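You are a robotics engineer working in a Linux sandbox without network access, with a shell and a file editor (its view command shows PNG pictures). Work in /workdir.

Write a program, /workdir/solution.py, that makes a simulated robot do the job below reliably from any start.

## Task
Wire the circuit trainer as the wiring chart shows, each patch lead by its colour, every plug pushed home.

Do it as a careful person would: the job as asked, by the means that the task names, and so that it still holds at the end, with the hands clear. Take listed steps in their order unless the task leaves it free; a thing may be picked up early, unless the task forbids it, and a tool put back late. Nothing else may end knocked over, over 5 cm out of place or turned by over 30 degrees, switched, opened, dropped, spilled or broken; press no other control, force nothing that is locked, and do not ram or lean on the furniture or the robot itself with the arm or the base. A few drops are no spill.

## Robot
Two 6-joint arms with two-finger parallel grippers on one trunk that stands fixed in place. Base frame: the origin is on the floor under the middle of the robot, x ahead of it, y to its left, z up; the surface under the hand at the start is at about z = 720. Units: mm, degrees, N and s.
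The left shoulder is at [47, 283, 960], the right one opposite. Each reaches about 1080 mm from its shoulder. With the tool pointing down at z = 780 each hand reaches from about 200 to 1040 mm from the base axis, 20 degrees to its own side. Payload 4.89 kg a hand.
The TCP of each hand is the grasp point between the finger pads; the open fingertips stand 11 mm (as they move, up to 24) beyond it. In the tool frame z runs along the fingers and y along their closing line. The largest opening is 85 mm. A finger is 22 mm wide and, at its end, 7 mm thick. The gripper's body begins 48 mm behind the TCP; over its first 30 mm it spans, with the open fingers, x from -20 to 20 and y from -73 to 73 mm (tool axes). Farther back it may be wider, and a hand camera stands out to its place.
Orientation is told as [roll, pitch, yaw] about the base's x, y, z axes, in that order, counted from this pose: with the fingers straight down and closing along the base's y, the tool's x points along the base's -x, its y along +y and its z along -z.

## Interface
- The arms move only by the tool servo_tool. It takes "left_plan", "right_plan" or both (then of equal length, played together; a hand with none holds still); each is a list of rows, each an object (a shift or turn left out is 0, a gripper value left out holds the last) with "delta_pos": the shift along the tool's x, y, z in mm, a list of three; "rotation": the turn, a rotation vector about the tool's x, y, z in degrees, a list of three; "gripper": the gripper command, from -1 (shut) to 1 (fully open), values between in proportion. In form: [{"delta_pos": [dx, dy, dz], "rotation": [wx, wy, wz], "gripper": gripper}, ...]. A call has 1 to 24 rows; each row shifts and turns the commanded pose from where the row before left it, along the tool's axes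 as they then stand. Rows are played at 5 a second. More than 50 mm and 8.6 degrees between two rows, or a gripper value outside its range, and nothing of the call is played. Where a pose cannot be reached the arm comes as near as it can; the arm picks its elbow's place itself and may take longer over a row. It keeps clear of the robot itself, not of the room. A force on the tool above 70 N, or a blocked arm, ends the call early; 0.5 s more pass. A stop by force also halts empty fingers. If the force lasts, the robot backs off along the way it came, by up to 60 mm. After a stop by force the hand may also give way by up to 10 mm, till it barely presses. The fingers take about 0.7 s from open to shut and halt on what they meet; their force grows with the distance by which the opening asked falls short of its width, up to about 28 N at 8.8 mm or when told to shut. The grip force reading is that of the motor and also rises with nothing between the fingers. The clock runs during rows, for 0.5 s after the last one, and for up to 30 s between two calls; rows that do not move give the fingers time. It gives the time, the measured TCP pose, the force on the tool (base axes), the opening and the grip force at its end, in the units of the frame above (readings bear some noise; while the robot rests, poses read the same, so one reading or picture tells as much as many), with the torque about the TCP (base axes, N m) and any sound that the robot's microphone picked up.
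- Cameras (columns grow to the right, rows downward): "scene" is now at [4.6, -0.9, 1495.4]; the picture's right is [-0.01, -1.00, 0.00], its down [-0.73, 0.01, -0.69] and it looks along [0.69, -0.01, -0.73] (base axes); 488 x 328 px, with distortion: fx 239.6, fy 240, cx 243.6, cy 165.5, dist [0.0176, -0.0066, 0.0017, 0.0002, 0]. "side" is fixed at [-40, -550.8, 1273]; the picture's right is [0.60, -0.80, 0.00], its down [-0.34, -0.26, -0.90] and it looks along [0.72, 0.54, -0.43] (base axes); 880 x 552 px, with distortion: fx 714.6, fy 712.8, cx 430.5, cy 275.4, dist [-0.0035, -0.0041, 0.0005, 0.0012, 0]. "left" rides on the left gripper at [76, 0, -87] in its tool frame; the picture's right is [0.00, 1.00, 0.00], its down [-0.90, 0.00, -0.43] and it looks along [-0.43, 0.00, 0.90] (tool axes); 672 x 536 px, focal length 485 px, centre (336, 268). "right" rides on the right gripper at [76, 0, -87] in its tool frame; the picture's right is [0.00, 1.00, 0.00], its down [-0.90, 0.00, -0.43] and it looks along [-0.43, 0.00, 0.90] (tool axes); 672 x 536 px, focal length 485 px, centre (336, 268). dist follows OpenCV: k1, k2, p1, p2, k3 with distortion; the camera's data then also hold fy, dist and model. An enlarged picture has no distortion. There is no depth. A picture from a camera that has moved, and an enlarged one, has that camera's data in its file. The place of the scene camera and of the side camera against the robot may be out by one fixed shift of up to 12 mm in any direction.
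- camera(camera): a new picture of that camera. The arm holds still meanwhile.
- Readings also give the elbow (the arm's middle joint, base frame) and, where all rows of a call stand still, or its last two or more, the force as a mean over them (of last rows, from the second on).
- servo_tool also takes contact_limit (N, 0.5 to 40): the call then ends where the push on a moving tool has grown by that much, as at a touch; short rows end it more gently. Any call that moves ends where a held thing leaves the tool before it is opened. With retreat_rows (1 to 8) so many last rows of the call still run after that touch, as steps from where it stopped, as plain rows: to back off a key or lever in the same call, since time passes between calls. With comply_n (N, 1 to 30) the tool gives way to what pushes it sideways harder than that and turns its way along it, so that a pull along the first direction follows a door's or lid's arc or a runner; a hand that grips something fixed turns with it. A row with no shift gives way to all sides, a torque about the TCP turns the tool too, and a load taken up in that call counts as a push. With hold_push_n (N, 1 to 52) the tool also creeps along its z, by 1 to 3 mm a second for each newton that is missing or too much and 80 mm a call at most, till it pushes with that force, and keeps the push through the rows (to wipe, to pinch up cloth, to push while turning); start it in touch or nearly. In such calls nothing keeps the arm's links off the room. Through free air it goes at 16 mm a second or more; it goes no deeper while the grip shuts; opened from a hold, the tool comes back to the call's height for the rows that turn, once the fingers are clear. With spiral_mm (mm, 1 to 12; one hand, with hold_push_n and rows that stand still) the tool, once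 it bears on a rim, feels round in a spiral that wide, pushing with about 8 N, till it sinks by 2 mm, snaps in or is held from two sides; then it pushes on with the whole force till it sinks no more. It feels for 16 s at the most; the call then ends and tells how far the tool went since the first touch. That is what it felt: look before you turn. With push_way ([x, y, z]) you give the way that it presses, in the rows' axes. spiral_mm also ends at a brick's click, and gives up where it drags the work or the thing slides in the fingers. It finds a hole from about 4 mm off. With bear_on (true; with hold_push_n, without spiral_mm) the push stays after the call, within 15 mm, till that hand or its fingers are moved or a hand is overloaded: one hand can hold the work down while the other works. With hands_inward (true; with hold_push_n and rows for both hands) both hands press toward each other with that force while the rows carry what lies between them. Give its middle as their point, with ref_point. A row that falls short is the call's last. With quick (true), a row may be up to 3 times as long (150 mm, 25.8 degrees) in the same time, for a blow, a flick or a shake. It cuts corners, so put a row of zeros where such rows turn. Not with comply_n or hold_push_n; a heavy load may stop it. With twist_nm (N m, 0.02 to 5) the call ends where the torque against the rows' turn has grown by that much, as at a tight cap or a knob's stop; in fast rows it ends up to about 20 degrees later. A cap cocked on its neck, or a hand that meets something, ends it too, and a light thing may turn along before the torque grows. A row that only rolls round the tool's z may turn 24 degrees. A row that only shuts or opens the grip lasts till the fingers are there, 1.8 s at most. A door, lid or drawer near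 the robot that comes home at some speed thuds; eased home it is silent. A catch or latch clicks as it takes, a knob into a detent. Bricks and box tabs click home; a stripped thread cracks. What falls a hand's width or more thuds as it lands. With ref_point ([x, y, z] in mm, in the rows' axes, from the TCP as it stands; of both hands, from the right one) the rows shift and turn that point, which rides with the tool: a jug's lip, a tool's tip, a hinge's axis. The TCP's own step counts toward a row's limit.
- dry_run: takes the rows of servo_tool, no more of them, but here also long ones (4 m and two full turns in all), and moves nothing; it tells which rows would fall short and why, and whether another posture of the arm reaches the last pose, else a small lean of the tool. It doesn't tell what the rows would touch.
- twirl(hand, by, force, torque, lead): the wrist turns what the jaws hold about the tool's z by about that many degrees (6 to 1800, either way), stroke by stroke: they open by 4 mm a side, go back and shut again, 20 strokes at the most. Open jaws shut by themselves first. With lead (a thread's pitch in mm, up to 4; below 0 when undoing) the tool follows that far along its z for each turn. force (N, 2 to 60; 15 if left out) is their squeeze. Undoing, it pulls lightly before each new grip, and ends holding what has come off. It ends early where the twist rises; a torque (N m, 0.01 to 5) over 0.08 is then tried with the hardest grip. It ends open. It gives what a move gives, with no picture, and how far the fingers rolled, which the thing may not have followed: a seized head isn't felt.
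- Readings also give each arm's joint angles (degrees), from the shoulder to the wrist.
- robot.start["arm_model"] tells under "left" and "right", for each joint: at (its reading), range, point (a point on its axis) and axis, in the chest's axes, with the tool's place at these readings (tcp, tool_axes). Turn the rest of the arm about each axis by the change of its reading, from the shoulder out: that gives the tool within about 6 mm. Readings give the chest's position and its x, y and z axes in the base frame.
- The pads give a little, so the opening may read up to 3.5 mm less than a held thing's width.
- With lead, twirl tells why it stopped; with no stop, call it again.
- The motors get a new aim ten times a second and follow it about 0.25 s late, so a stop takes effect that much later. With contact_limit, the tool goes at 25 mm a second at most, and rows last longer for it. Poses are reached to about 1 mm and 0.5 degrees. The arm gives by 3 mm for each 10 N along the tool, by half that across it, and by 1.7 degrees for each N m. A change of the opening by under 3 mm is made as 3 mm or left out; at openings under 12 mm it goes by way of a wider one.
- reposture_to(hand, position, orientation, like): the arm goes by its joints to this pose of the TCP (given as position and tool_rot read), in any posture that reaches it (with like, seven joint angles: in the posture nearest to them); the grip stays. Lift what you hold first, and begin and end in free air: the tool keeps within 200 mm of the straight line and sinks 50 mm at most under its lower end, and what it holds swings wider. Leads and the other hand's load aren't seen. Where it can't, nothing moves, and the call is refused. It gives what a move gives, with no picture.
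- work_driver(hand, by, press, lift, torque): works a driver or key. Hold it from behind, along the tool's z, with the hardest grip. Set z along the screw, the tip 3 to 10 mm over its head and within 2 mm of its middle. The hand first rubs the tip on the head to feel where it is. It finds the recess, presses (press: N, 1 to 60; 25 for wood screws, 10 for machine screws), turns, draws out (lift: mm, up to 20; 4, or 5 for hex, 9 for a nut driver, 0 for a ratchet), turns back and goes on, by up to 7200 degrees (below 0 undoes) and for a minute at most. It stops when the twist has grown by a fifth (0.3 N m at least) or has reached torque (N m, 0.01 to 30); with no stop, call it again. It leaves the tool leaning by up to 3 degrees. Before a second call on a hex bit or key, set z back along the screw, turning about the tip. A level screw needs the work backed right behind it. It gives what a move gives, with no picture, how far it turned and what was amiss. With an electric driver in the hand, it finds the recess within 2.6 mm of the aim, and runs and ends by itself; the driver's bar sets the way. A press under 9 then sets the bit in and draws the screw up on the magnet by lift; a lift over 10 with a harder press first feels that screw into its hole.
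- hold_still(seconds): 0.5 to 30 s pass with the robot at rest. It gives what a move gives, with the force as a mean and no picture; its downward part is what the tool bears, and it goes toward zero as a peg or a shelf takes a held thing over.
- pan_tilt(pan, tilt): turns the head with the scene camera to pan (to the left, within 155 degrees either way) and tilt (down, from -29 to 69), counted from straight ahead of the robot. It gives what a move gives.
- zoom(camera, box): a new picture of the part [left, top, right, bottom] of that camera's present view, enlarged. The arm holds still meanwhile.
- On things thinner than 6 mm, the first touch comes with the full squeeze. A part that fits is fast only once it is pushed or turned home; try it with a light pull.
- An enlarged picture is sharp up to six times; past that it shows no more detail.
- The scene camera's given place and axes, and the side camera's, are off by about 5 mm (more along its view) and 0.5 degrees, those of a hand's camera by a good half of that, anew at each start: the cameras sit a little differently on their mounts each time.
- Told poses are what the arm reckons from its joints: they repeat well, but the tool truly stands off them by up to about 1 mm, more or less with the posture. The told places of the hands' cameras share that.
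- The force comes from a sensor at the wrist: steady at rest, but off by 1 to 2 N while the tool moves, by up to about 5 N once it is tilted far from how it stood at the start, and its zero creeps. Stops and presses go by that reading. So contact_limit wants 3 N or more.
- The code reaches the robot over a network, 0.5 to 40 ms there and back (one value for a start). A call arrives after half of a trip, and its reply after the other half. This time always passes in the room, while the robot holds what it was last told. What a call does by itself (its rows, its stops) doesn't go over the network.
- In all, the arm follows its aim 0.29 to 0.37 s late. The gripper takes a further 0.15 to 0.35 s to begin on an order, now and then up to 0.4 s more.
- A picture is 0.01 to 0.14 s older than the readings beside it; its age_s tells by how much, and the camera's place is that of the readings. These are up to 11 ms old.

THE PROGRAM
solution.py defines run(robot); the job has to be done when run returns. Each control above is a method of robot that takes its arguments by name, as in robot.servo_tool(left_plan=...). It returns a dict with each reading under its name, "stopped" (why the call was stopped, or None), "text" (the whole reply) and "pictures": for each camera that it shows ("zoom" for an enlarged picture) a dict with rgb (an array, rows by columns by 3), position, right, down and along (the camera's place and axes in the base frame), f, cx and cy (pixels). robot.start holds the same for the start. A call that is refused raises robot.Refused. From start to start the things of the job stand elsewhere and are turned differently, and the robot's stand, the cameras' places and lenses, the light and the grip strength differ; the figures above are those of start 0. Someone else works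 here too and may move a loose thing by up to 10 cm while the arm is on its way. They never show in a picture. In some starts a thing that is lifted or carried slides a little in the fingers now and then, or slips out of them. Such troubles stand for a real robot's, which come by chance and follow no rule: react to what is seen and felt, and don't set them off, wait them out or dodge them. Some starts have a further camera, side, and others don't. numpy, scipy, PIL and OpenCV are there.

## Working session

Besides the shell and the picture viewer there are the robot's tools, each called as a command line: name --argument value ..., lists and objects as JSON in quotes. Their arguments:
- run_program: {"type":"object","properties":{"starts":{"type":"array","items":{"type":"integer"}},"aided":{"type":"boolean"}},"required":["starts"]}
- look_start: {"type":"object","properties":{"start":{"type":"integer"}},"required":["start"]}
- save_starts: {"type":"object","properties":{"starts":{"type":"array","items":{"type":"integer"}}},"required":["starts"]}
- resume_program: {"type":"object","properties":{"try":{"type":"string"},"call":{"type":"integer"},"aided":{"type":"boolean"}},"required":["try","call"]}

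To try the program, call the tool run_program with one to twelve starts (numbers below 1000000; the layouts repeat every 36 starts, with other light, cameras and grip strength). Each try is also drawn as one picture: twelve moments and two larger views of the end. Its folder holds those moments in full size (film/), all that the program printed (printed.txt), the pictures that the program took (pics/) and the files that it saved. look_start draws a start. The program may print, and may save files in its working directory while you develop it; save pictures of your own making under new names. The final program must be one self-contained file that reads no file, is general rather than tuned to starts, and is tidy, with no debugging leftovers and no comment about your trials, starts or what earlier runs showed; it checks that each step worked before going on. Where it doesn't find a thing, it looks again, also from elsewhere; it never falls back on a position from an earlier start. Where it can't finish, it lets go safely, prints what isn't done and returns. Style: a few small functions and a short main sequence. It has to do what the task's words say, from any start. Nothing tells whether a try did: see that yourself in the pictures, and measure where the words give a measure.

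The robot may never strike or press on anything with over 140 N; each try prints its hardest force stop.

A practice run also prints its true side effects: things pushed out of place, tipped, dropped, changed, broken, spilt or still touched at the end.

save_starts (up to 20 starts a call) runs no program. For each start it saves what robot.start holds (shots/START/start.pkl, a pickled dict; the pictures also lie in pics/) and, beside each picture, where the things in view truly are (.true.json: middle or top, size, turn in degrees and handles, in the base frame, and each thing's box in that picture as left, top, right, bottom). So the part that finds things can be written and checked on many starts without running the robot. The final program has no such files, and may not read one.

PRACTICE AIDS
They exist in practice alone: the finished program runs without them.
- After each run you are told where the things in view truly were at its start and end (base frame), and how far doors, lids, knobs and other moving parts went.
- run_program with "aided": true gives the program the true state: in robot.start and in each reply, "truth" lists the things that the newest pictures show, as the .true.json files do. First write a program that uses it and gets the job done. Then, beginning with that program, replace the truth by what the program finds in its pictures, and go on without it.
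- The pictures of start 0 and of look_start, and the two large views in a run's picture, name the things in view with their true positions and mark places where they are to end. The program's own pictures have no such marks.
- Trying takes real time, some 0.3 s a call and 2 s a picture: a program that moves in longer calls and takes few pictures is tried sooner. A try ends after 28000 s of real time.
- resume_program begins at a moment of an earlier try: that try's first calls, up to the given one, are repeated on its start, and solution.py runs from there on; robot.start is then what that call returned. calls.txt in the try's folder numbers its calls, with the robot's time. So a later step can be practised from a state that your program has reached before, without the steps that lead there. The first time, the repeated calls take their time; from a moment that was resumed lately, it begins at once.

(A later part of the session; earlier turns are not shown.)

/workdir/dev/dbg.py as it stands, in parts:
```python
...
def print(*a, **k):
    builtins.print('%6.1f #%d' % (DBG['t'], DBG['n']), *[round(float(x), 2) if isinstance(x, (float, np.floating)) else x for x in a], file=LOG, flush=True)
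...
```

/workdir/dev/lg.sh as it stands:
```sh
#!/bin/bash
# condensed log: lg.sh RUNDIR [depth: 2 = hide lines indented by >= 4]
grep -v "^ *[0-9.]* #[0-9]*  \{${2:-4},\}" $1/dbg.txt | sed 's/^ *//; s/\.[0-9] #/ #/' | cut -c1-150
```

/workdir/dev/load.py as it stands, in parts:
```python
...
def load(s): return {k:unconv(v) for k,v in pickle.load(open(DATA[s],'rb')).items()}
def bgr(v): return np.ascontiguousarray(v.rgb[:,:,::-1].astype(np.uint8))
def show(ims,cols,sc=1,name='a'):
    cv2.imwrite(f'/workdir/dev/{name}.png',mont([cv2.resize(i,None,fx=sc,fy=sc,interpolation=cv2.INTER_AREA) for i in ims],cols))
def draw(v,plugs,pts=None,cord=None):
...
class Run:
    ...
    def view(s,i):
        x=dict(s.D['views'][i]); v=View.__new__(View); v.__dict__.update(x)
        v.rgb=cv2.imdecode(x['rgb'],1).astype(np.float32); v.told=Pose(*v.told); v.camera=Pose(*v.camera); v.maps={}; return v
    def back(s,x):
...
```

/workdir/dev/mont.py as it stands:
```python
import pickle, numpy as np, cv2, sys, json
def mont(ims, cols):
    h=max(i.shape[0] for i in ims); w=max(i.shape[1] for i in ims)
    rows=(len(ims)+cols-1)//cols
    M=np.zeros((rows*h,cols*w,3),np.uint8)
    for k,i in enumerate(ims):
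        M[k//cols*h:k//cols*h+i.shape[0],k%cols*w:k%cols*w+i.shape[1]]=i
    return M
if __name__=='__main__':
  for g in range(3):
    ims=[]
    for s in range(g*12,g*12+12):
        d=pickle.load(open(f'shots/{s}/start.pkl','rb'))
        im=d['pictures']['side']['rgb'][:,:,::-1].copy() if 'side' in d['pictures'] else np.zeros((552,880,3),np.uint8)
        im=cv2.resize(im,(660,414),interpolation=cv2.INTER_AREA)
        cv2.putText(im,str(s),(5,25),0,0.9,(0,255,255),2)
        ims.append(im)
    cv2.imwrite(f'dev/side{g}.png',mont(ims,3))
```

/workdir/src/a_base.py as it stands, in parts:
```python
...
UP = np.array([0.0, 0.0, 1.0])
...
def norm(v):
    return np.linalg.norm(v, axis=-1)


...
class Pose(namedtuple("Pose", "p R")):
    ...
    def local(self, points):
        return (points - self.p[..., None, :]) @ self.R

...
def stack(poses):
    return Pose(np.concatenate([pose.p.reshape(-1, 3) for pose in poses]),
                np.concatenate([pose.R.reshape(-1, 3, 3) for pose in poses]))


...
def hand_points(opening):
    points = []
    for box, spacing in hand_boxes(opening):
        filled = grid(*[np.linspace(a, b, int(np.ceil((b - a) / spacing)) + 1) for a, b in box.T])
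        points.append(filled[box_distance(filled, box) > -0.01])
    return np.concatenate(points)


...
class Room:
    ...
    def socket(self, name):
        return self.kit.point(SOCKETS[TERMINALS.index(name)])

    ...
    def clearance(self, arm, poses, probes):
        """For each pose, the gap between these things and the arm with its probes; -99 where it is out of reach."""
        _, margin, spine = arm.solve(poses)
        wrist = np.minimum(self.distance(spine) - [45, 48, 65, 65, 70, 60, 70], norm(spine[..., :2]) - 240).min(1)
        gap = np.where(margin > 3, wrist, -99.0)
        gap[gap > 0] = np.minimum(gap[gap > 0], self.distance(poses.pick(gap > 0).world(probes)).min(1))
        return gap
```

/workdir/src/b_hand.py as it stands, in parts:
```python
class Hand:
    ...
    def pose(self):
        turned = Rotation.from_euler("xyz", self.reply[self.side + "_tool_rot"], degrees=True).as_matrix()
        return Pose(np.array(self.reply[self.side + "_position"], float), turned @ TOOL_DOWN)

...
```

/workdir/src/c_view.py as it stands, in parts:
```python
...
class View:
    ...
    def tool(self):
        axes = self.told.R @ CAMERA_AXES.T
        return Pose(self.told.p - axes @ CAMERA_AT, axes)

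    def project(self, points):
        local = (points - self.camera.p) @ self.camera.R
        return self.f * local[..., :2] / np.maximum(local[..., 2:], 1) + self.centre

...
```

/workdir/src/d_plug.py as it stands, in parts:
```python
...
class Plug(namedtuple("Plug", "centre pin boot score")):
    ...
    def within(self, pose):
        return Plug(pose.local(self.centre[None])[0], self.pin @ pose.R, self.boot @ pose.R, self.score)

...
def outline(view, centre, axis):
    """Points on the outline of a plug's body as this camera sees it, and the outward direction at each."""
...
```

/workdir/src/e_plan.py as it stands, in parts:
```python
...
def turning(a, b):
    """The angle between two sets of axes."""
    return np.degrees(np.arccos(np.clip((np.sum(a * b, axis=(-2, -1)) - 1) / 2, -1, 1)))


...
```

```bash
cd /workdir; wc -l runs/014_start*/dbg.txt; dev/lg.sh runs/014_start3 | awk 'NR<=95'; tail -1 runs/014_start*/dbg.txt
```

```text
  689 runs/014_start2/dbg.txt
  577 runs/014_start3/dbg.txt
 1266 total
58 #38 e0 PANEL v14 home  proud [] L:3 95:1 14:14 A1:1 A2:1 N:3
58 #38 e9 SWEEP A2
99 #52 e10 PANEL v18 home  proud [] L:3 95:1 14:14 A1:1 A2:1 N:1
99 #52 e19 SWEEP A2
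138 #66 e20 PANEL v22 home  proud [] L:3 95:1 14:14 A1:1 A2:1 N:3
138 #66 e29 SWEEP A2
178 #80 e30 PANEL v26 home  proud [] L:13 95:1 14:14 A1:1 A2:1 N:1
178 #80 e39 SWEEP A2
220 #94 e40 PANEL v30 home  proud [] 95:1 14:14 A1:1 A2:1 N:1
234 #103 e49 red v34+4 @60,290 80,367,-37 pin -0,-10,1 s0.90 err 2 | 54,289,-10 pin -0,-0,-10 s0.82 err 1
234 #103 e50 black v34+4 @60,290 83,268,-37 pin 5,-8,0 s0.69 err 1 | 144,269,-44 pin 4,9,-2 s0.65 err 1
234 #103 e51 yellow v34+4 @60,290 
234 #103 e52 blue v34+4 @60,290 
249 #112 e54 yellow v38+4 @60,-290 55,-240,-10 pin -0,0,-10 s0.82 err 1 | 55,-195,-9 pin -0,0,-10 s0.80 err 1
249 #112 e55 blue v38+4 @60,-290 24,-392,-46 pin -4,9,2 s0.85 err 1 | 55,-290,-10 pin 0,-0,-10 s0.85 err 1
249 #112 e57 PLAN r blue 55,-290,-10 -> A2 lean 0 cost 3.3/0.7 tilt 0
288 #124   set in A2 looks 0 depth 4.3 boot -10,-1,0
298 #130 Trying again: the plug did not go home in socket A2
314 #141 e63 PANEL v45 home  proud ['A1'] L:0 95:1 14:14 A2:1 N:3
324 #149 e72 blue v49+4 @8,-340 -4,-387,-45 pin -0,10,1 s0.90 err 1
324 #149 e74 PLAN r blue -4,-387,-45 -> None lean 44 cost 10.0/2.0 tilt 51
352 #157   laid at -84,-350,-14 tilt 45
367 #168 e77 PANEL v54 home  proud ['A1'] L:0 95:1 14:14 A2:1 N:3
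377 #176 e86 blue v58+4 @-85,-354 -79,-330,-37 pin 3,10,0 s0.85 err 1
377 #176 e88 PLAN r blue -79,-330,-37 -> A2 lean 45 cost 9.7/2.5 tilt 45
414 #189   set in A2 looks 0 depth 9.1 boot -9,5,-0
439 #205 e94 PANEL v65 home A2  proud ['A1'] L:3 95:1 14:14 N:1
454 #214 e103 black v69+4 @114,269 84,269,-38 pin 5,-8,0 s0.75 err 0 | 144,269,-44 pin 4,9,-2 s0.71 err 0
454 #214 e105 PLAN l black 144,269,-44 -> 96 lean 45 cost 5.3/2.8 tilt 32
472 #222   STOP stopped in row 1 (left hand): the held thing left the tool; the commanded pose is now the measured o
472 #222 Trying again: the left hand did not arrive (stopped in row 1 (left hand): the held thing left the tool; the commanded pose is now the measure
489 #233 e108 PANEL v75 home  proud ['A1', 'A2', 'N'] L:0 95:1 14:14
500 #241 e117 black v79+4 @144,269 83,269,-37 pin 5,-8,0 s0.73 err 0 | 145,271,-44 pin 3,9,-2 s0.71 err 1
500 #241 e119 PLAN l black 145,271,-44 -> None lean -120 cost 10.1/2.1 tilt 45
534 #249   laid at -65,300,-13 tilt 33
549 #260 e122 PANEL v84 home  proud ['A1', 'A2', 'N'] L:0 95:1 14:14
559 #268 e131 black v88+4 @-64,319 -44,313,-19 pin -5,-0,-9 s0.80 err 1 | 85,264,-38 pin 4,-9,0 s0.52 err 1
559 #268 e133 PLAN l black -44,313,-19 -> 96 lean 14 cost 3.2/0.8 tilt 20
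599 #280   set in 96 looks 0 depth 5.7 boot -10,3,0
621 #295 e139 PANEL v95 home 96  proud ['A1', 'A2', 'N'] L:0 95:1 14:14
632 #303 e148 black v99+4 @64,234 81,260,-34 pin 4,-9,-3 s0.67 err 0
632 #303 e150 PLAN l black 81,260,-34 -> None slack 49 cost 13.5/5.5 tilt 10
658 #310   laid at -28,196,6 tilt 10
672 #321 e152 PANEL v103 home 96  proud ['A1', 'A2', 'N'] L:0 95:1 14:14
681 #329 e161 black v107+4 @-38,235 -8,238,-33 pin -9,-3,-3 s0.71 err 1
681 #329 e163 PLAN l black -8,238,-33 -> 13 lean 45 cost 2.5/1.7 tilt 26
722 #341   set in 13 looks 0 depth 8.2 boot -3,-9,0
745 #357 e169 PANEL v114 home 13 96  proud ['A1', 'A2', 'N'] L:0 95:1 14:14
761 #361 Trying again: the plug did not go home in socket A1
777 #372 e178 PANEL v118 home 13 96  proud ['A1', 'A2', 'N'] L:0 95:1 14:14
793 #376 Trying again: the plug did not go home in socket A1
807 #387 e187 PANEL v122 home 13 96  proud ['A1', 'A2', 'N'] L:0 95:1 14:14
822 #396 e196 yellow v126+4 @-19,-124 55,-240,-10 pin 0,-1,-10 s0.88 err 1 | 55,-195,-10 pin -0,-0,-10 s0.76 err 1
837 #402 e198 yellow v126+7 @55,-218 55,-241,-10 pin 0,-0,-10 s0.83 err 2 | 55,-195,-10 pin -0,0,-10 s0.75 err 1
837 #402 e200 PLAN r yellow 55,-241,-10 -> 14 lean 0 cost 0.7/0.7 tilt 2
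884 #415   set in 14 looks 0 depth 11.1 boot -10,0,0
908 #430 e206 PANEL v136 home 13 14 96  proud ['A2', 'N'] L:3 95:1 A1:1
908 #430 e215 SWEEP A1
948 #444 e216 PANEL v140 home 13 14 96  proud ['A2'] L:3 95:1 A1:1 N:1
948 #444 e225 SWEEP A1
987 #458 e226 PANEL v144 home 13 14 96  proud ['A2'] L:3 95:1 A1:1 N:1
987 #458 e235 SWEEP A1
1028 #472 e236 PANEL v148 home 13 14 96  proud ['A2'] 95:1 A1:1 N:1
1028 #472 e245 SWEEP A1
1067 #486 e246 PANEL v152 home 13 14 96  proud ['A2'] L:3 95:1 A1:5 N:3
1067 #486 e255 SWEEP 95
1101 #500 e256 PANEL v156 home 13 14 96  proud ['A1', 'A2'] 95:1 N:1
1101 #500 e265 SWEEP 95
1135 #514 e266 PANEL v160 home 13 14 96  proud ['A1', 'A2'] L:3 95:1 N:3
1135 #514 e275 SWEEP 95
1169 #528 e276 PANEL v164 home 13 14 96  proud ['A1', 'A2'] 95:1 N:3
1169 #528 e285 SWEEP 95
1203 #542 e286 PANEL v168 home 13 14 96  proud ['A1', 'A2'] L:3 95:1 N:9
1218 #551 e295 red v172+4 @67,328 80,367,-38 pin -0,-10,0 s0.90 err 1 | 53,290,-10 pin -0,-0,-10 s0.83 err 1
1218 #551 e297 PLAN l red 53,290,-10 -> L lean 0 cost 3.4/0.7 tilt 0
1256 #563   set in L looks 0 depth 12.6 boot -5,9,0
1280 #578 e303 PANEL v179 home 13 14 96 L  proud ['A1', 'A2'] 95:1 N:1
1290 #586 e312 red v183+4 @65,330 73,379,-42 pin 5,-7,4 s0.87 err 1
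1290 #586 e314 PLAN l red 73,379,-42 -> 95 lean 59 cost 8.2/5.3 tilt 53
1334 #599   set in 95 looks 0 depth 10.7 boot 9,4,0
1358 #614 e320 PANEL v190 home 13 14 95 96 L  proud ['A1', 'A2', 'N'] 
1397 #625 Trying again: the plug did not go home in socket N
1410 #636 e329 PANEL v194 home 13 14 95 96 A2 L  proud ['A1', 'N'] 
1433 #640 Trying again: the plug did not go home in socket N
1446 #651 e338 PANEL v198 home 13 14 95 96 A2 L  proud ['A1', 'N'] 
1455 #659 e347 blue v202+4 @-62,125 -225,246,49 pin 4,-4,8 s0.38 err 405
1464 #665 e349 blue v202+7 @-225,246 
1477 #674 e351 blue v209+4 @-80,1 -8,-112,5 pin -5,9,1 s0.77 err 2
1486 #680 e353 blue v209+7 @-8,-112 -9,-111,7 pin -5,9,-0 s0.80 err 1
1486 #680 e355 PLAN r blue -9,-111,7 -> None slack 24 cost 12.5/4.5 tilt 15
1510 #687   laid at -75,-219,-6 tilt 17
1524 #698 e357 PANEL v216 home 13 14 95 96 L  proud ['A1', 'A2'] N:3
1563 #716 e366 PANEL v220 home 13 14 95 96 A2 L  proud ['A1'] N:3
1572 #724 e375 blue v224+4 @-53,-245 -41,-236,-37 pin 5,9,0 s0.83 err 1
1572 #724 e377 PLAN r blue -41,-236,-37 -> None lean 90 cost 12.8/0.8 tilt 1tail: option used in invalid context -- 1
```

```bash
cd /workdir; for s in 2 3; do tail -n1 runs/014_start$s/dbg.txt; done; sed -n '/e57 PLAN/,/e63 PANEL/p' runs/014_start3/dbg.txt | cut -c1-140;  sed -n '/e105 PLAN/,/e108 PANEL/p' runs/014_start3/dbg.txt | cut -c1-140; grep -h "set in" runs/014_start*/dbg.txt | awk '{print $5,$7,$9}' | tr '\n' ';'
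```

```text
3334.6 #2018 real 4382 cpu 278
2563.7 #1244 real 3890 cpu 178
 249.0 #112 e57 PLAN r blue 55,-290,-10 -> A2 lean 0 cost 3.3/0.7 tilt 0
 261.1 #115     look e58 v42 [ 0.   0.1 -0. ] ang 2 s0.94 err 1
 265.7 #117       force [ 0.8  0.7 -0.2] z -45.7 w 12.8
 267.8 #119     look e59 v43 [-0.1  1.   0. ] ang 2 s0.58 err 1
 280.5 #121     look e60 v44 [-2.6  0.3  3.6] ang 5 s0.62 err 6
 288.2 #124   set in A2 looks 0 depth 4.3 boot -10,-1,0
 292.9 #127       force [ 0.   0.3 -0.8] z 28.8 w 0.0
 298.6 #130 Trying again: the plug did not go home in socket A2
 314.4 #141       stand 96 fill 0.38 s0.41 [ 0.7 -0.6 -1.6]
 314.4 #141       stand A2 fill 0.00 s0.27 [-0.8  0.2 12.3]
 314.4 #141 e63 PANEL v45 home  proud ['A1'] L:0 95:1 14:14 A2:1 N:3
 454.9 #214 e105 PLAN l black 144,269,-44 -> 96 lean 45 cost 5.3/2.8 tilt 32
 464.1 #217     look e106 v73 [0.2 0.1 0.3] ang 1 s0.86 err 0
 468.8 #219       force [ 0.4 -1.4  0.8] z -82.0 w 13.2
 470.9 #221     look e107 v74 [0.3 0.5 2. ] ang 5 s0.97 err 2
 472.4 #222   STOP stopped in row 1 (left hand): the held thing left the tool; the commanded pose is now the measured o
 472.4 #222 Trying again: the left hand did not arrive (stopped in row 1 (left hand): the held thing left the tool; the commanded pose is no
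 489.6 #233       stand 96 fill 0.40 s0.36 [ 0.5 -0.2 -2.5]
 489.6 #233       stand A1 fill 0.03 s0.49 [-1.2 -3.   4.5]
 489.6 #233       stand A2 fill 1.00 s0.77 [0.2 0.2 2.7]
 489.6 #233 e108 PANEL v75 home  proud ['A1', 'A2', 'N'] L:0 95:1 14:14
96 1 8.8;14 0 4.3;14 1 9.1;95 1 9.7;A2 0 10.3;N 1 13.7;13 0 8.0;L 1 10.4;A2 0 4.3;A2 0 9.1;96 0 5.7;13 0 8.2;14 0 11.1;L 0 12.6;95 0 10.7;A1 1 8.7;
```

```bash
cd /workdir; dev/lg.sh runs/014_start3 | awk 'NR>95' | grep -v "PANEL\|SWEEP" | cut -c1-120 | head -40
```

```text
1587 #730 Trying again: the fingers did not close on the plug
1654 #767 e397 blue v237+4 @-41,-236 -42,-235,-37 pin 5,9,-0 s0.84 err 1
1654 #767 e399 PLAN r blue -42,-235,-37 -> None lean -90 cost 12.9/0.9 tilt 0
1668 #773 Trying again: the fingers did not close on the plug
1694 #792 e410 yellow v246+4 @-18,-125 57,-193,-10 pin -1,-1,-10 s0.86 err 2
1694 #792 e412 PLAN r yellow 57,-193,-10 -> None lean -75 cost 8.7/0.7 tilt 67
1727 #801   laid at -90,-241,-12 tilt 15
1753 #820 e424 yellow v255+4 @-97,-241 -144,-159,-37 pin -4,9,-0 s0.86 err 1
1753 #820 e426 PLAN r yellow -144,-159,-37 -> None slack 29 cost 16.7/4.7 tilt 46
1766 #825 Trying again: the fingers did not close on the plug
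1786 #837 Trying again: the right hand did not arrive (out of reach)
1803 #853 e445 yellow v267+4 @-144,-159 -143,-160,-37 pin -4,9,1 s0.81 err 1
1803 #853 e447 PLAN r yellow -143,-160,-37 -> None lean -90 cost 16.5/4.5 tilt 3
1829 #861   laid at -173,-188,-17 tilt 0
1854 #880 e459 yellow v276+4 @-180,-180 -144,-155,-36 pin -6,8,1 s0.78 err 1
1854 #880 e461 PLAN r yellow -144,-155,-36 -> None lean -120 cost 17.0/1.0 tilt 22
1882 #888   laid at -177,-74,-16 tilt 30
1905 #907 e473 yellow v285+4 @-176,-72 -153,-112,-36 pin -1,10,0 s0.74 err 1
1905 #907 e475 PLAN r yellow -153,-112,-36 -> A1 lean 29 cost 19.7/7.2 tilt 61
1913 #910 Trying again: the plug is not where it was seen
1940 #929 e486 yellow v294+4 @-153,-112 -136,-123,-37 pin -1,10,-0 s0.69 err 1
1940 #929 e488 PLAN r yellow -136,-123,-37 -> None lean -105 cost 24.8/4.8 tilt 16
1970 #937   laid at -53,-220,-15 tilt 15
2147 #1024 e536 blue v319+4 @-42,-235 -144,-254,-37 pin 10,-1,-0 s0.88 err 0
2147 #1024 e538 PLAN r blue -144,-254,-37 -> None lean 90 cost 12.8/0.8 tilt 0
2176 #1033   laid at -171,-286,-16 tilt 0
2201 #1052 e550 blue v328+4 @-163,-297 -150,-291,-37 pin 10,-1,-0 s0.93 err 1
2201 #1052 e552 PLAN r blue -150,-291,-37 -> N lean 29 cost 14.5/1.8 tilt 59
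2212 #1055 Trying again: the right hand did not arrive (out of reach)
2240 #1074 e562 blue v336+4 @-150,-291 -150,-291,-37 pin 10,-1,-0 s0.94 err 1
2240 #1074 e564 PLAN r blue -150,-291,-37 -> None lean 90 cost 16.8/0.8 tilt 2
2270 #1083   laid at -107,-235,-16 tilt 0
2295 #1102 e576 yellow v345+4 @-46,-230 -49,-197,-26 pin -2,6,8 s0.48 err 1
2303 #1108 e578 yellow v345+7 @-49,-197 -49,-197,-27 pin -2,5,8 s0.54 err 1
2303 #1108 e580 PLAN r yellow -49,-197,-27 -> None slack 22 cost 30.7/6.7 tilt 54
2337 #1117   laid at -66,-224,-16 tilt 57
2362 #1136 e591 yellow v356+4 @-48,-229 -153,-255,-35 pin 8,-6,0 s0.72 err 1
2362 #1136 e593 PLAN r yellow -153,-255,-35 -> None slack 76 cost 34.6/6.6 tilt 13
2391 #1143   laid at -167,-66,24 tilt 13
2413 #1162 e604 yellow v364+4 @-189,-91 -163,-135,-36 pin 8,-6,-1 s0.78 err 1
```

```bash
cd /workdir; cat > dev/t_look.py <<'E'
exec(open('/workdir/dev/load.py').read())
ims=[]
for name,evs in eval(sys.argv[1]):
  R=Run(name)
  for i in evs:
    e=R.events[i]; hand,room,colour,guesses=R.back(e['args'][:4]); seen,vi=R.back(e['out']); v=R.view(vi)
    im=draw(v,[seen])
    for q in v.project(outline(v,guesses[0].centre,guesses[0].pin)[0]): cv2.circle(im,tuple(q.round().astype(int)),2,(0,0,255),-1)
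    ims.append(cv2.resize(im,(400,400)))
show(ims,4,0.85)
E
python dev/t_look.py "[('014_start3',(59,60,107))]"; grep -A3 "e377 PLAN\|e399 PLAN\|e426 PLAN\|e475 PLAN" runs/014_start3/dbg.txt | cut -c1-110 | grep -v "Trying\|stand"
```

```text
1572.7 #724 e377 PLAN r blue -41,-236,-37 -> None lean 90 cost 12.8/0.8 tilt 1
1580.7 #727     look e378 v228 [-0.4  0.1  0.1] ang 1 s0.92 err 1
1585.3 #729       force [0.3 0.6 5.3] z -68.2 w 8.5
--
1654.3 #767 e399 PLAN r blue -42,-235,-37 -> None lean -90 cost 12.9/0.9 tilt 0
1661.2 #770     look e400 v241 [0.  0.1 0.1] ang 1 s0.94 err 1
1666.2 #772       force [1.1 1.4 6.1] z -68.2 w 8.5
--
1753.4 #820 e426 PLAN r yellow -144,-159,-37 -> None slack 29 cost 16.7/4.7 tilt 46
1765.2 #824       force [ 0.6  0.7 -3.4] z -44.4 w 0.0
--
1905.9 #907 e475 PLAN r yellow -153,-112,-36 -> A1 lean 29 cost 19.7/7.2 tilt 61
1913.7 #910     look e476 v289 [ 0.  -0.1  0. ] ang 0 s0.08 err 20
```

View /workdir/dev/a.png

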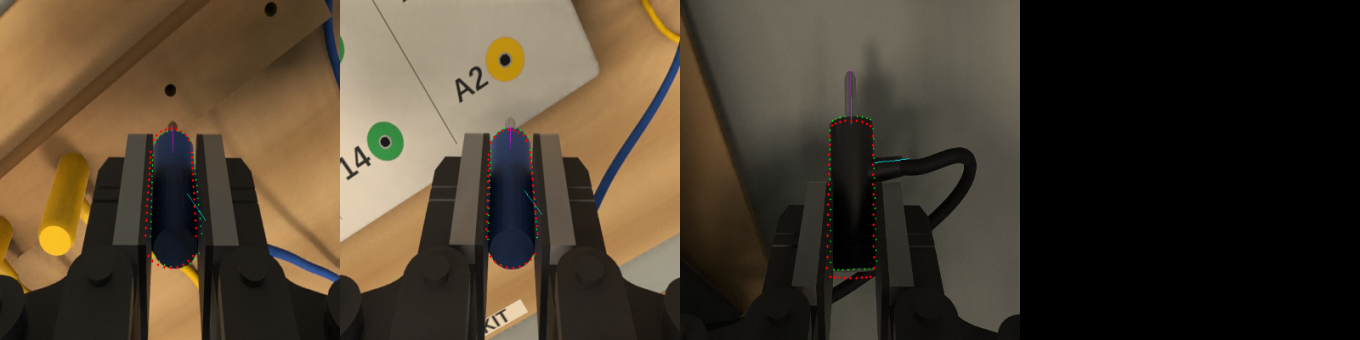

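```bash
cd /workdir; cat > dev/t_x.py <<'E'
exec(open('/workdir/dev/load.py').read())
import collections
for name in ('014_start2','014_start3'):
    R=Run(name); S=collections.defaultdict(list)
    for e in R.events:
        if e['name']=='standing_plug':
            vs,room,colour,t=R.back(e['args']); f,p=R.back(e['out'])
            T=[x for x in R.D['views'][vs[-1]]['truth'] if x['name']==colour+' patch plug' and norm(np.array(x['centre'])-room.socket(t)-10*UP)<5]
            S[t,bool(T)].append((f,p.score,(p.centre-room.socket(t))[2]-17))
    for k in sorted(S,key=lambda k:k[::-1]):
        a=np.array(S[k]); print(name[4:],k,len(a),'fill %.2f..%.2f score %.2f..%.2f'%(np.nanmin(a[:,0]),np.nanmax(a[:,0]),a[:,1].min(),a[:,1].max()),'z %.1f %.1f %.1f'%tuple(np.percentile(a[:,2],[0,50,100])) if k[1] else '')
E
python dev/t_x.py; python dev/t_look.py "[('014_start3',(378,400,476))]"
```

```text
start2 ('13', False) 36 fill 0.03..0.07 score 0.31..0.36 
start2 ('14', False) 21 fill 0.00..0.75 score 0.14..0.51 
start2 ('95', False) 28 fill 0.00..0.00 score 0.02..0.03 
start2 ('96', False) 8 fill 0.34..0.37 score 0.39..0.43 
start2 ('A1', False) 55 fill 0.06..0.17 score 0.43..0.60 
start2 ('A2', False) 29 fill 0.00..0.00 score 0.15..0.22 
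start2 ('L', False) 47 fill 0.21..0.32 score 0.35..0.53 
start2 ('N', False) 33 fill 0.14..0.25 score 0.38..0.57 
start2 ('13', True) 19 fill 0.86..0.98 score 0.84..0.93 z -1.8 -1.3 -0.7
start2 ('14', True) 34 fill 0.93..1.00 score 0.78..0.93 z -1.0 -0.4 1.2
start2 ('95', True) 27 fill 0.98..1.00 score 0.86..0.93 z -1.1 -0.1 0.6
start2 ('96', True) 47 fill 0.60..1.00 score 0.65..0.83 z -2.9 -2.1 1.5
start2 ('A2', True) 26 fill 1.00..1.00 score 0.67..0.86 z -0.8 -0.4 0.3
start2 ('L', True) 8 fill 1.00..1.00 score 0.79..0.86 z -1.7 -1.5 -1.4
start2 ('N', True) 22 fill 1.00..1.00 score 0.73..0.83 z -2.3 -0.5 0.5
start3 ('13', False) 12 fill 0.06..0.08 score 0.30..0.43 
start3 ('14', False) 15 fill 0.00..0.00 score 0.12..0.17 
start3 ('95', False) 25 fill 0.00..0.00 score 0.02..0.04 
start3 ('96', False) 10 fill 0.38..0.41 score 0.35..0.46 
start3 ('A1', False) 51 fill 0.00..0.18 score 0.42..0.53 
start3 ('A2', False) 7 fill 0.00..0.15 score 0.18..0.27 
start3 ('L', False) 24 fill 0.11..0.20 score 0.36..0.43 
start3 ('N', False) 52 fill 0.11..0.19 score 0.39..0.55 
start3 ('13', True) 40 fill 0.92..1.00 score 0.81..0.92 z -1.6 -0.6 1.6
start3 ('14', True) 37 fill 0.92..0.99 score 0.82..0.89 z -1.9 -1.5 -1.0
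start3 ('95', True) 27 fill 1.00..1.00 score 0.88..0.93 z -1.3 -0.2 0.5
start3 ('96', True) 42 fill 0.99..1.00 score 0.68..0.82 z -1.8 -1.4 -0.5
start3 ('A1', True) 1 fill 1.00..1.00 score 0.77..0.77 z -2.0 -2.0 -2.0
start3 ('A2', True) 45 fill 1.00..1.00 score 0.75..0.84 z -0.5 1.8 3.5
start3 ('L', True) 28 fill 1.00..1.00 score 0.79..0.88 z -1.8 -1.4 -0.4
```

View /workdir/dev/a.png

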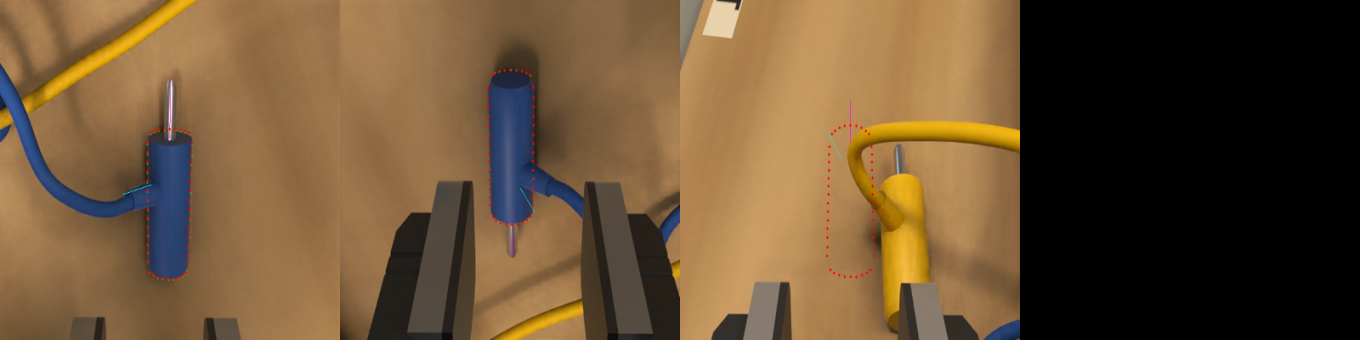

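```bash
cd /workdir; cat > dev/t_x.py <<'E'
exec(open('/workdir/dev/load.py').read())
R=Run('014_start3')
for i in (377,399,538):
    job,colour,plan,_=R.back(R.events[i]['args']); K=job.room.kit
    print(K.local(plan.grasp.pose.p[None]),plan.plug.within(plan.grasp.pose),plan.grasp.opening,job.room.clearance(plan.hand.arm,stack([plan.grasp.pose]),hand_points(22.)))
E
python dev/t_x.py; sed -n '725,731p' runs/014_start3/calls.txt | cut -c1-260; grep -A2 "e538 PLAN" runs/014_start3/dbg.txt;  grep -h "force.*w " runs/014_start*/dbg.txt | awk '$NF>0 && ($NF<12 && $NF>4)' | head -20
```

```text
[[ -45.47 -243.9   -17.46]] Plug(centre=array([ 8.99, -0.  , 20.18]), pin=array([1., 0., 0.]), boot=array([ 0.  , -0.79, -0.61]), score=np.float64(0.8304922480726701)) 22.0 [2.05]
[[ -47.38 -244.65  -17.09]] Plug(centre=array([-11.01,   0.  ,  20.21]), pin=array([-1., -0., -0.]), boot=array([-0.  ,  0.38, -0.92]), score=np.float64(0.8410227574319247)) 22.0 [2.53]
[[-153.21 -252.96  -17.47]] Plug(centre=array([ 9. , -0. , 19.5]), pin=array([1., 0., 0.]), boot=array([ 0.  , -0.38, -0.92]), score=np.float64(0.875378651337269)) 22.0 [2.29]
725 1576.2 s servo_tool
726 1580.7 s servo_tool
727 1580.7 s zoom
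728 1584.1 s servo_tool
729 1585.3 s servo_tool
730 1587.1 s servo_tool
731 1589.2 s servo_tool
2147.6 #1024 e538 PLAN r blue -144,-254,-37 -> None lean 90 cost 12.8/0.8 tilt 0
2158.1 #1028     look e539 v323 [0.1 0.4 0.2] ang 1 s0.93 err 0
2163.1 #1030       force [ 0.3  1.4 -0.2] z -75.5 w 12.8
1585.3 #729       force [0.3 0.6 5.3] z -68.2 w 8.5
1666.2 #772       force [1.1 1.4 6.1] z -68.2 w 8.5
```

```bash
cd /workdir; cat > dev/t_x.py <<'E'
exec(open('/workdir/dev/load.py').read())
R=Run('014_start3')
out=[]
for e in R.events:
    if e['name']=='look_again':
        h=R.back(e['args'][0]); v=R.view(e['out'][1])
        out.append('%d:%s/%.1f'%(e['t'],','.join('%.1f'%x for x in v.tool.p-h.aim.p),turning(v.tool.R,h.aim.R)))
print('  '.join(out))
E
python dev/t_x.py; sed -n '/e357 PANEL/,/e366 PANEL/p' runs/014_start3/dbg.txt | grep -v stand | cut -c1-100
```

```text
261:0.3,-1.8,3.4/0.7  267:0.9,-1.8,3.4/0.5  280:1.4,-1.0,3.1/0.3  331:1.6,0.9,3.9/1.7  385:0.1,1.2,3.5/0.0  392:0.1,0.6,3.3/0.0  406:-1.7,-1.4,-0.2/0.6  464:1.0,-0.4,-0.4/0.6  470:1.0,-0.3,-0.8/0.6  510:0.3,0.3,0.2/2.1  569:0.4,-0.7,0.4/0.0  576:0.2,-0.2,0.4/0.0  591:0.6,-0.1,0.7/0.2  689:0.6,0.9,0.2/0.0  696:-0.0,0.7,0.4/0.0  713:-1.0,0.1,0.2/0.4  855:0.9,-0.3,1.2/0.0  862:0.5,-0.0,0.9/0.0  876:1.2,-0.3,1.7/0.6  1229:-1.4,1.0,2.0/0.3  1236:-1.6,1.1,1.6/0.0  1248:-0.8,0.9,0.2/0.7  1299:-1.1,-1.4,0.4/0.2  1306:-0.8,-0.9,-0.1/0.0  1326:-0.7,-1.3,0.9/0.0  1580:-3.5,3.2,6.1/1.9  1661:-5.8,-0.8,5.9/0.0  1704:-5.6,0.8,6.4/0.7  1811:1.2,-1.6,1.3/1.6  1862:0.7,-0.7,2.3/0.0  1913:-1.8,1.2,2.5/0.0  1947:-1.0,0.3,2.0/1.8  2158:-1.0,2.8,2.1/0.4  2250:2.8,0.5,1.7/1.7  2422:-0.5,1.5,2.0/0.0  2463:-3.9,3.3,0.3/1.8  2503:0.3,0.7,2.1/0.6  2510:-0.0,0.9,1.7/0.3  2521:-3.3,-0.7,-1.2/0.5  2526:-1.2,-2.2,-0.8/0.6
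1524.3 #698 e357 PANEL v216 home 13 14 95 96 L  proud ['A1', 'A2'] N:3
1527.0 #699       force [-0.6  0.8 -1.4] z 170.3 w 0.0
1546.9 #702       force [-2.4 -0.8 14.4] z -0.2 w 0.0
1548.2 #703       force [-4.  -0.5 22.8] z -0.2 w 0.0
1549.4 #704       force [-6.5 -1.7 33.5] z -0.3 w 0.0
1550.7 #705       force [-9.1 -3.1 44.2] z -0.4 w 0.0
1551.7 #706       force [-11.2  -5.8  51.3] z -0.5 w 0.0
1563.6 #716 e366 PANEL v220 home 13 14 95 96 A2 L  proud ['A1'] N:3
```

```bash
cd /workdir; dev/lg.sh runs/014_start2 | grep -v "PANEL\|SWEEP\|did not go home" | grep -v "@[-0-9,]* *$" | cut -c1-112 | awk 'NR<=50'; dev/lg.sh runs/014_start2 | grep "Trying" | cut -d' ' -f3- | cut -c1-70| sort | uniq -c
```

```text
297 #134 e67 red v42+4 @-62,126 51,281,-11 pin -3,-6,7 s0.45 err 18
297 #134 e69 black v42+4 @-62,126 98,211,-38 pin 2,-10,-0 s0.75 err 1 | 111,248,-32 pin 5,3,-8 s0.46 err 21
297 #134 e70 blue v42+4 @-62,126 -239,261,22 pin 4,-4,8 s0.37 err 622
363 #189 e89 yellow v69+4 @130,-110 97,-190,-37 pin -8,-5,0 s0.89 err 2
363 #189 e90 blue v69+4 @130,-110 56,-286,-7 pin -0,-2,-10 s0.78 err 3
373 #195 e92 blue v69+7 @56,-286 82,-427,-47 pin -3,10,1 s0.81 err 2 | 56,-289,-8 pin 0,0,-10 s0.77 err 2
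373 #195 e94 PLAN r blue 82,-427,-47 -> A2 lean 29 cost 3.4/2.1 tilt 63
390 #201 Trying again: the fingers did not close on the plug
423 #221 e105 black v81+4 @104,230 99,210,-38 pin 2,-10,0 s0.75 err 1 | 127,260,-47 pin 7,-7,-0 s0.75 err 0
423 #221 e107 PLAN l black 99,210,-38 -> 96 lean 59 cost 11.7/8.8 tilt 30
466 #237   set in 96 looks 1 depth 8.8 boot -9,4,-0
498 #260 e123 black v93+4 @76,202 126,226,-47 pin 7,-7,-0 s0.77 err 1
498 #260 e125 PLAN l black 126,226,-47 -> None slack 48 cost 13.5/5.5 tilt 22
526 #267   laid at -85,247,-4 tilt 22
549 #286 e136 black v101+4 @-30,230 -101,243,-38 pin 9,-3,0 s0.76 err 1
549 #286 e138 PLAN l black -101,243,-38 -> None lean -75 cost 13.5/1.5 tilt 15
576 #294   laid at -132,247,-17 tilt 15
589 #302   heard : thud
667 #365 e162 black v134+4 @130,110 138,-51,-38 pin 6,3,7 s0.59 err 1
677 #371 e164 black v134+7 @138,-51 137,-51,-38 pin 6,3,8 s0.58 err 1
702 #388 e168 black v145+4 @131,-109 138,-49,-38 pin 6,2,8 s0.58 err 2
710 #394 e170 black v145+7 @138,-49 138,-49,-38 pin 6,2,8 s0.58 err 2
710 #394 e172 PLAN r black 138,-49,-38 -> None slack 264 cost 45.7/29.7 tilt 50
723 #399 Trying again: the fingers did not close on the plug
747 #418 e182 black v156+4 @138,-49 137,-50,-38 pin 6,2,8 s0.57 err 2
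754 #424 e184 black v156+7 @137,-50 137,-50,-38 pin 6,2,8 s0.62 err 2
763 #432 e186 black v163+4 @130,-110 138,-49,-38 pin 6,2,8 s0.59 err 2
770 #438 e188 black v163+7 @138,-49 138,-49,-38 pin 6,2,8 s0.59 err 2
770 #438 e190 PLAN r black 138,-49,-38 -> None slack 317 cost 43.6/27.6 tilt 45
783 #443 Trying again: the fingers did not close on the plug
806 #462 e200 black v174+4 @138,-49 137,-50,-38 pin 6,3,8 s0.57 err 2
813 #468 e202 black v174+7 @137,-50 137,-50,-38 pin 6,3,8 s0.60 err 2
822 #476 e204 black v181+4 @130,-110 -15,46,11 pin 1,-7,7 s0.58 err 50
830 #482 e206 black v181+7 @-15,46 137,-50,-37 pin 6,2,8 s0.55 err 2
836 #483 Trying again: the right hand did not arrive (out of reach)
854 #499 e217 black v192+4 @137,-50 137,-49,-37 pin 6,3,8 s0.61 err 2
861 #505 e219 black v192+7 @137,-49 137,-50,-38 pin 6,3,8 s0.59 err 2
870 #513 e221 black v199+4 @130,-110 -23,-18,63 pin -3,7,-6 s0.61 err 90
894 #528 e225 black v206+4 @130,109 138,-51,-38 pin 6,3,7 s0.59 err 1
903 #534 e227 black v206+7 @138,-51 137,-51,-38 pin 6,3,8 s0.61 err 1
903 #534 e229 PLAN l black 137,-51,-38 -> None slack 335 cost 43.4/27.4 tilt 55
917 #539 Trying again: the fingers did not close on the plug
1002 #589 e257 yellow v225+4 @-16,-125 97,-191,-36 pin -8,-5,1 s0.87 err 3 | 55,-240,-9 pin 0,-1,-10 s0.83 err 1
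1013 #595 e259 yellow v225+7 @76,-215 98,-191,-37 pin -8,-5,0 s0.81 err 1 | 56,-240,-9 pin 0,-0,-10 s0.72 err 1
1013 #595 e261 PLAN r yellow 56,-240,-9 -> 14 lean 0 cost 1.0/0.7 tilt 2
1053 #609   set in 14 looks 0 depth 4.3 boot -8,6,-0
1123 #649 e285 yellow v243+4 @-62,-60 -62,-56,7 pin 7,-7,-1 s0.68 err 2
1123 #649 e287 PLAN r yellow -62,-56,7 -> None lean 75 cost 9.8/1.8 tilt 16
1154 #658   laid at -166,-185,-13 tilt 21
1177 #677 e299 yellow v252+4 @-168,-181 -188,-189,-37 pin -8,6,0 s0.74 err 2
      3 Trying again: no loose plug could be found and reached
     14 Trying again: the fingers did not close on the plug
      1 Trying again: the fingers met something on their way to the plug
      1 Trying again: the left hand did not arrive (out of reach)
      2 Trying again: the plug did not go home in socket 14
      2 Trying again: the plug did not go home in socket A1
      2 Trying again: the plug did not go home in socket L
      2 Trying again: the plug did not go home in socket N
      2 Trying again: the right hand did not arrive (out of reach)
```

```bash
cd /workdir; sed -n '/e138 PLAN/,/thud/p' runs/014_start2/dbg.txt | cut -c1-120; cat > dev/t_v.py <<'E'
exec(open('/workdir/dev/load.py').read())
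R=Run(sys.argv[1]); show([cv2.resize(bgr(R.view(i)),(448,358),interpolation=cv2.INTER_AREA) for i in eval(sys.argv[2])],3,float(sys.argv[3]) if len(sys.argv)>3 else 1)
E
python dev/t_v.py 014_start2 "(101,105,106,107,108,109)"
```

```text
 549.9 #286 e138 PLAN l black -101,243,-38 -> None lean -75 cost 13.5/1.5 tilt 15
 556.4 #289     look e139 v105 [-1.1 -0.  -0.2] ang 2 s0.96 err 1
 561.5 #291       force [ 0.2 -2.1  0.2] z -74.7 w 12.9
 576.0 #294   laid at -132,247,-17 tilt 15
 589.5 #302   heard : thud
```

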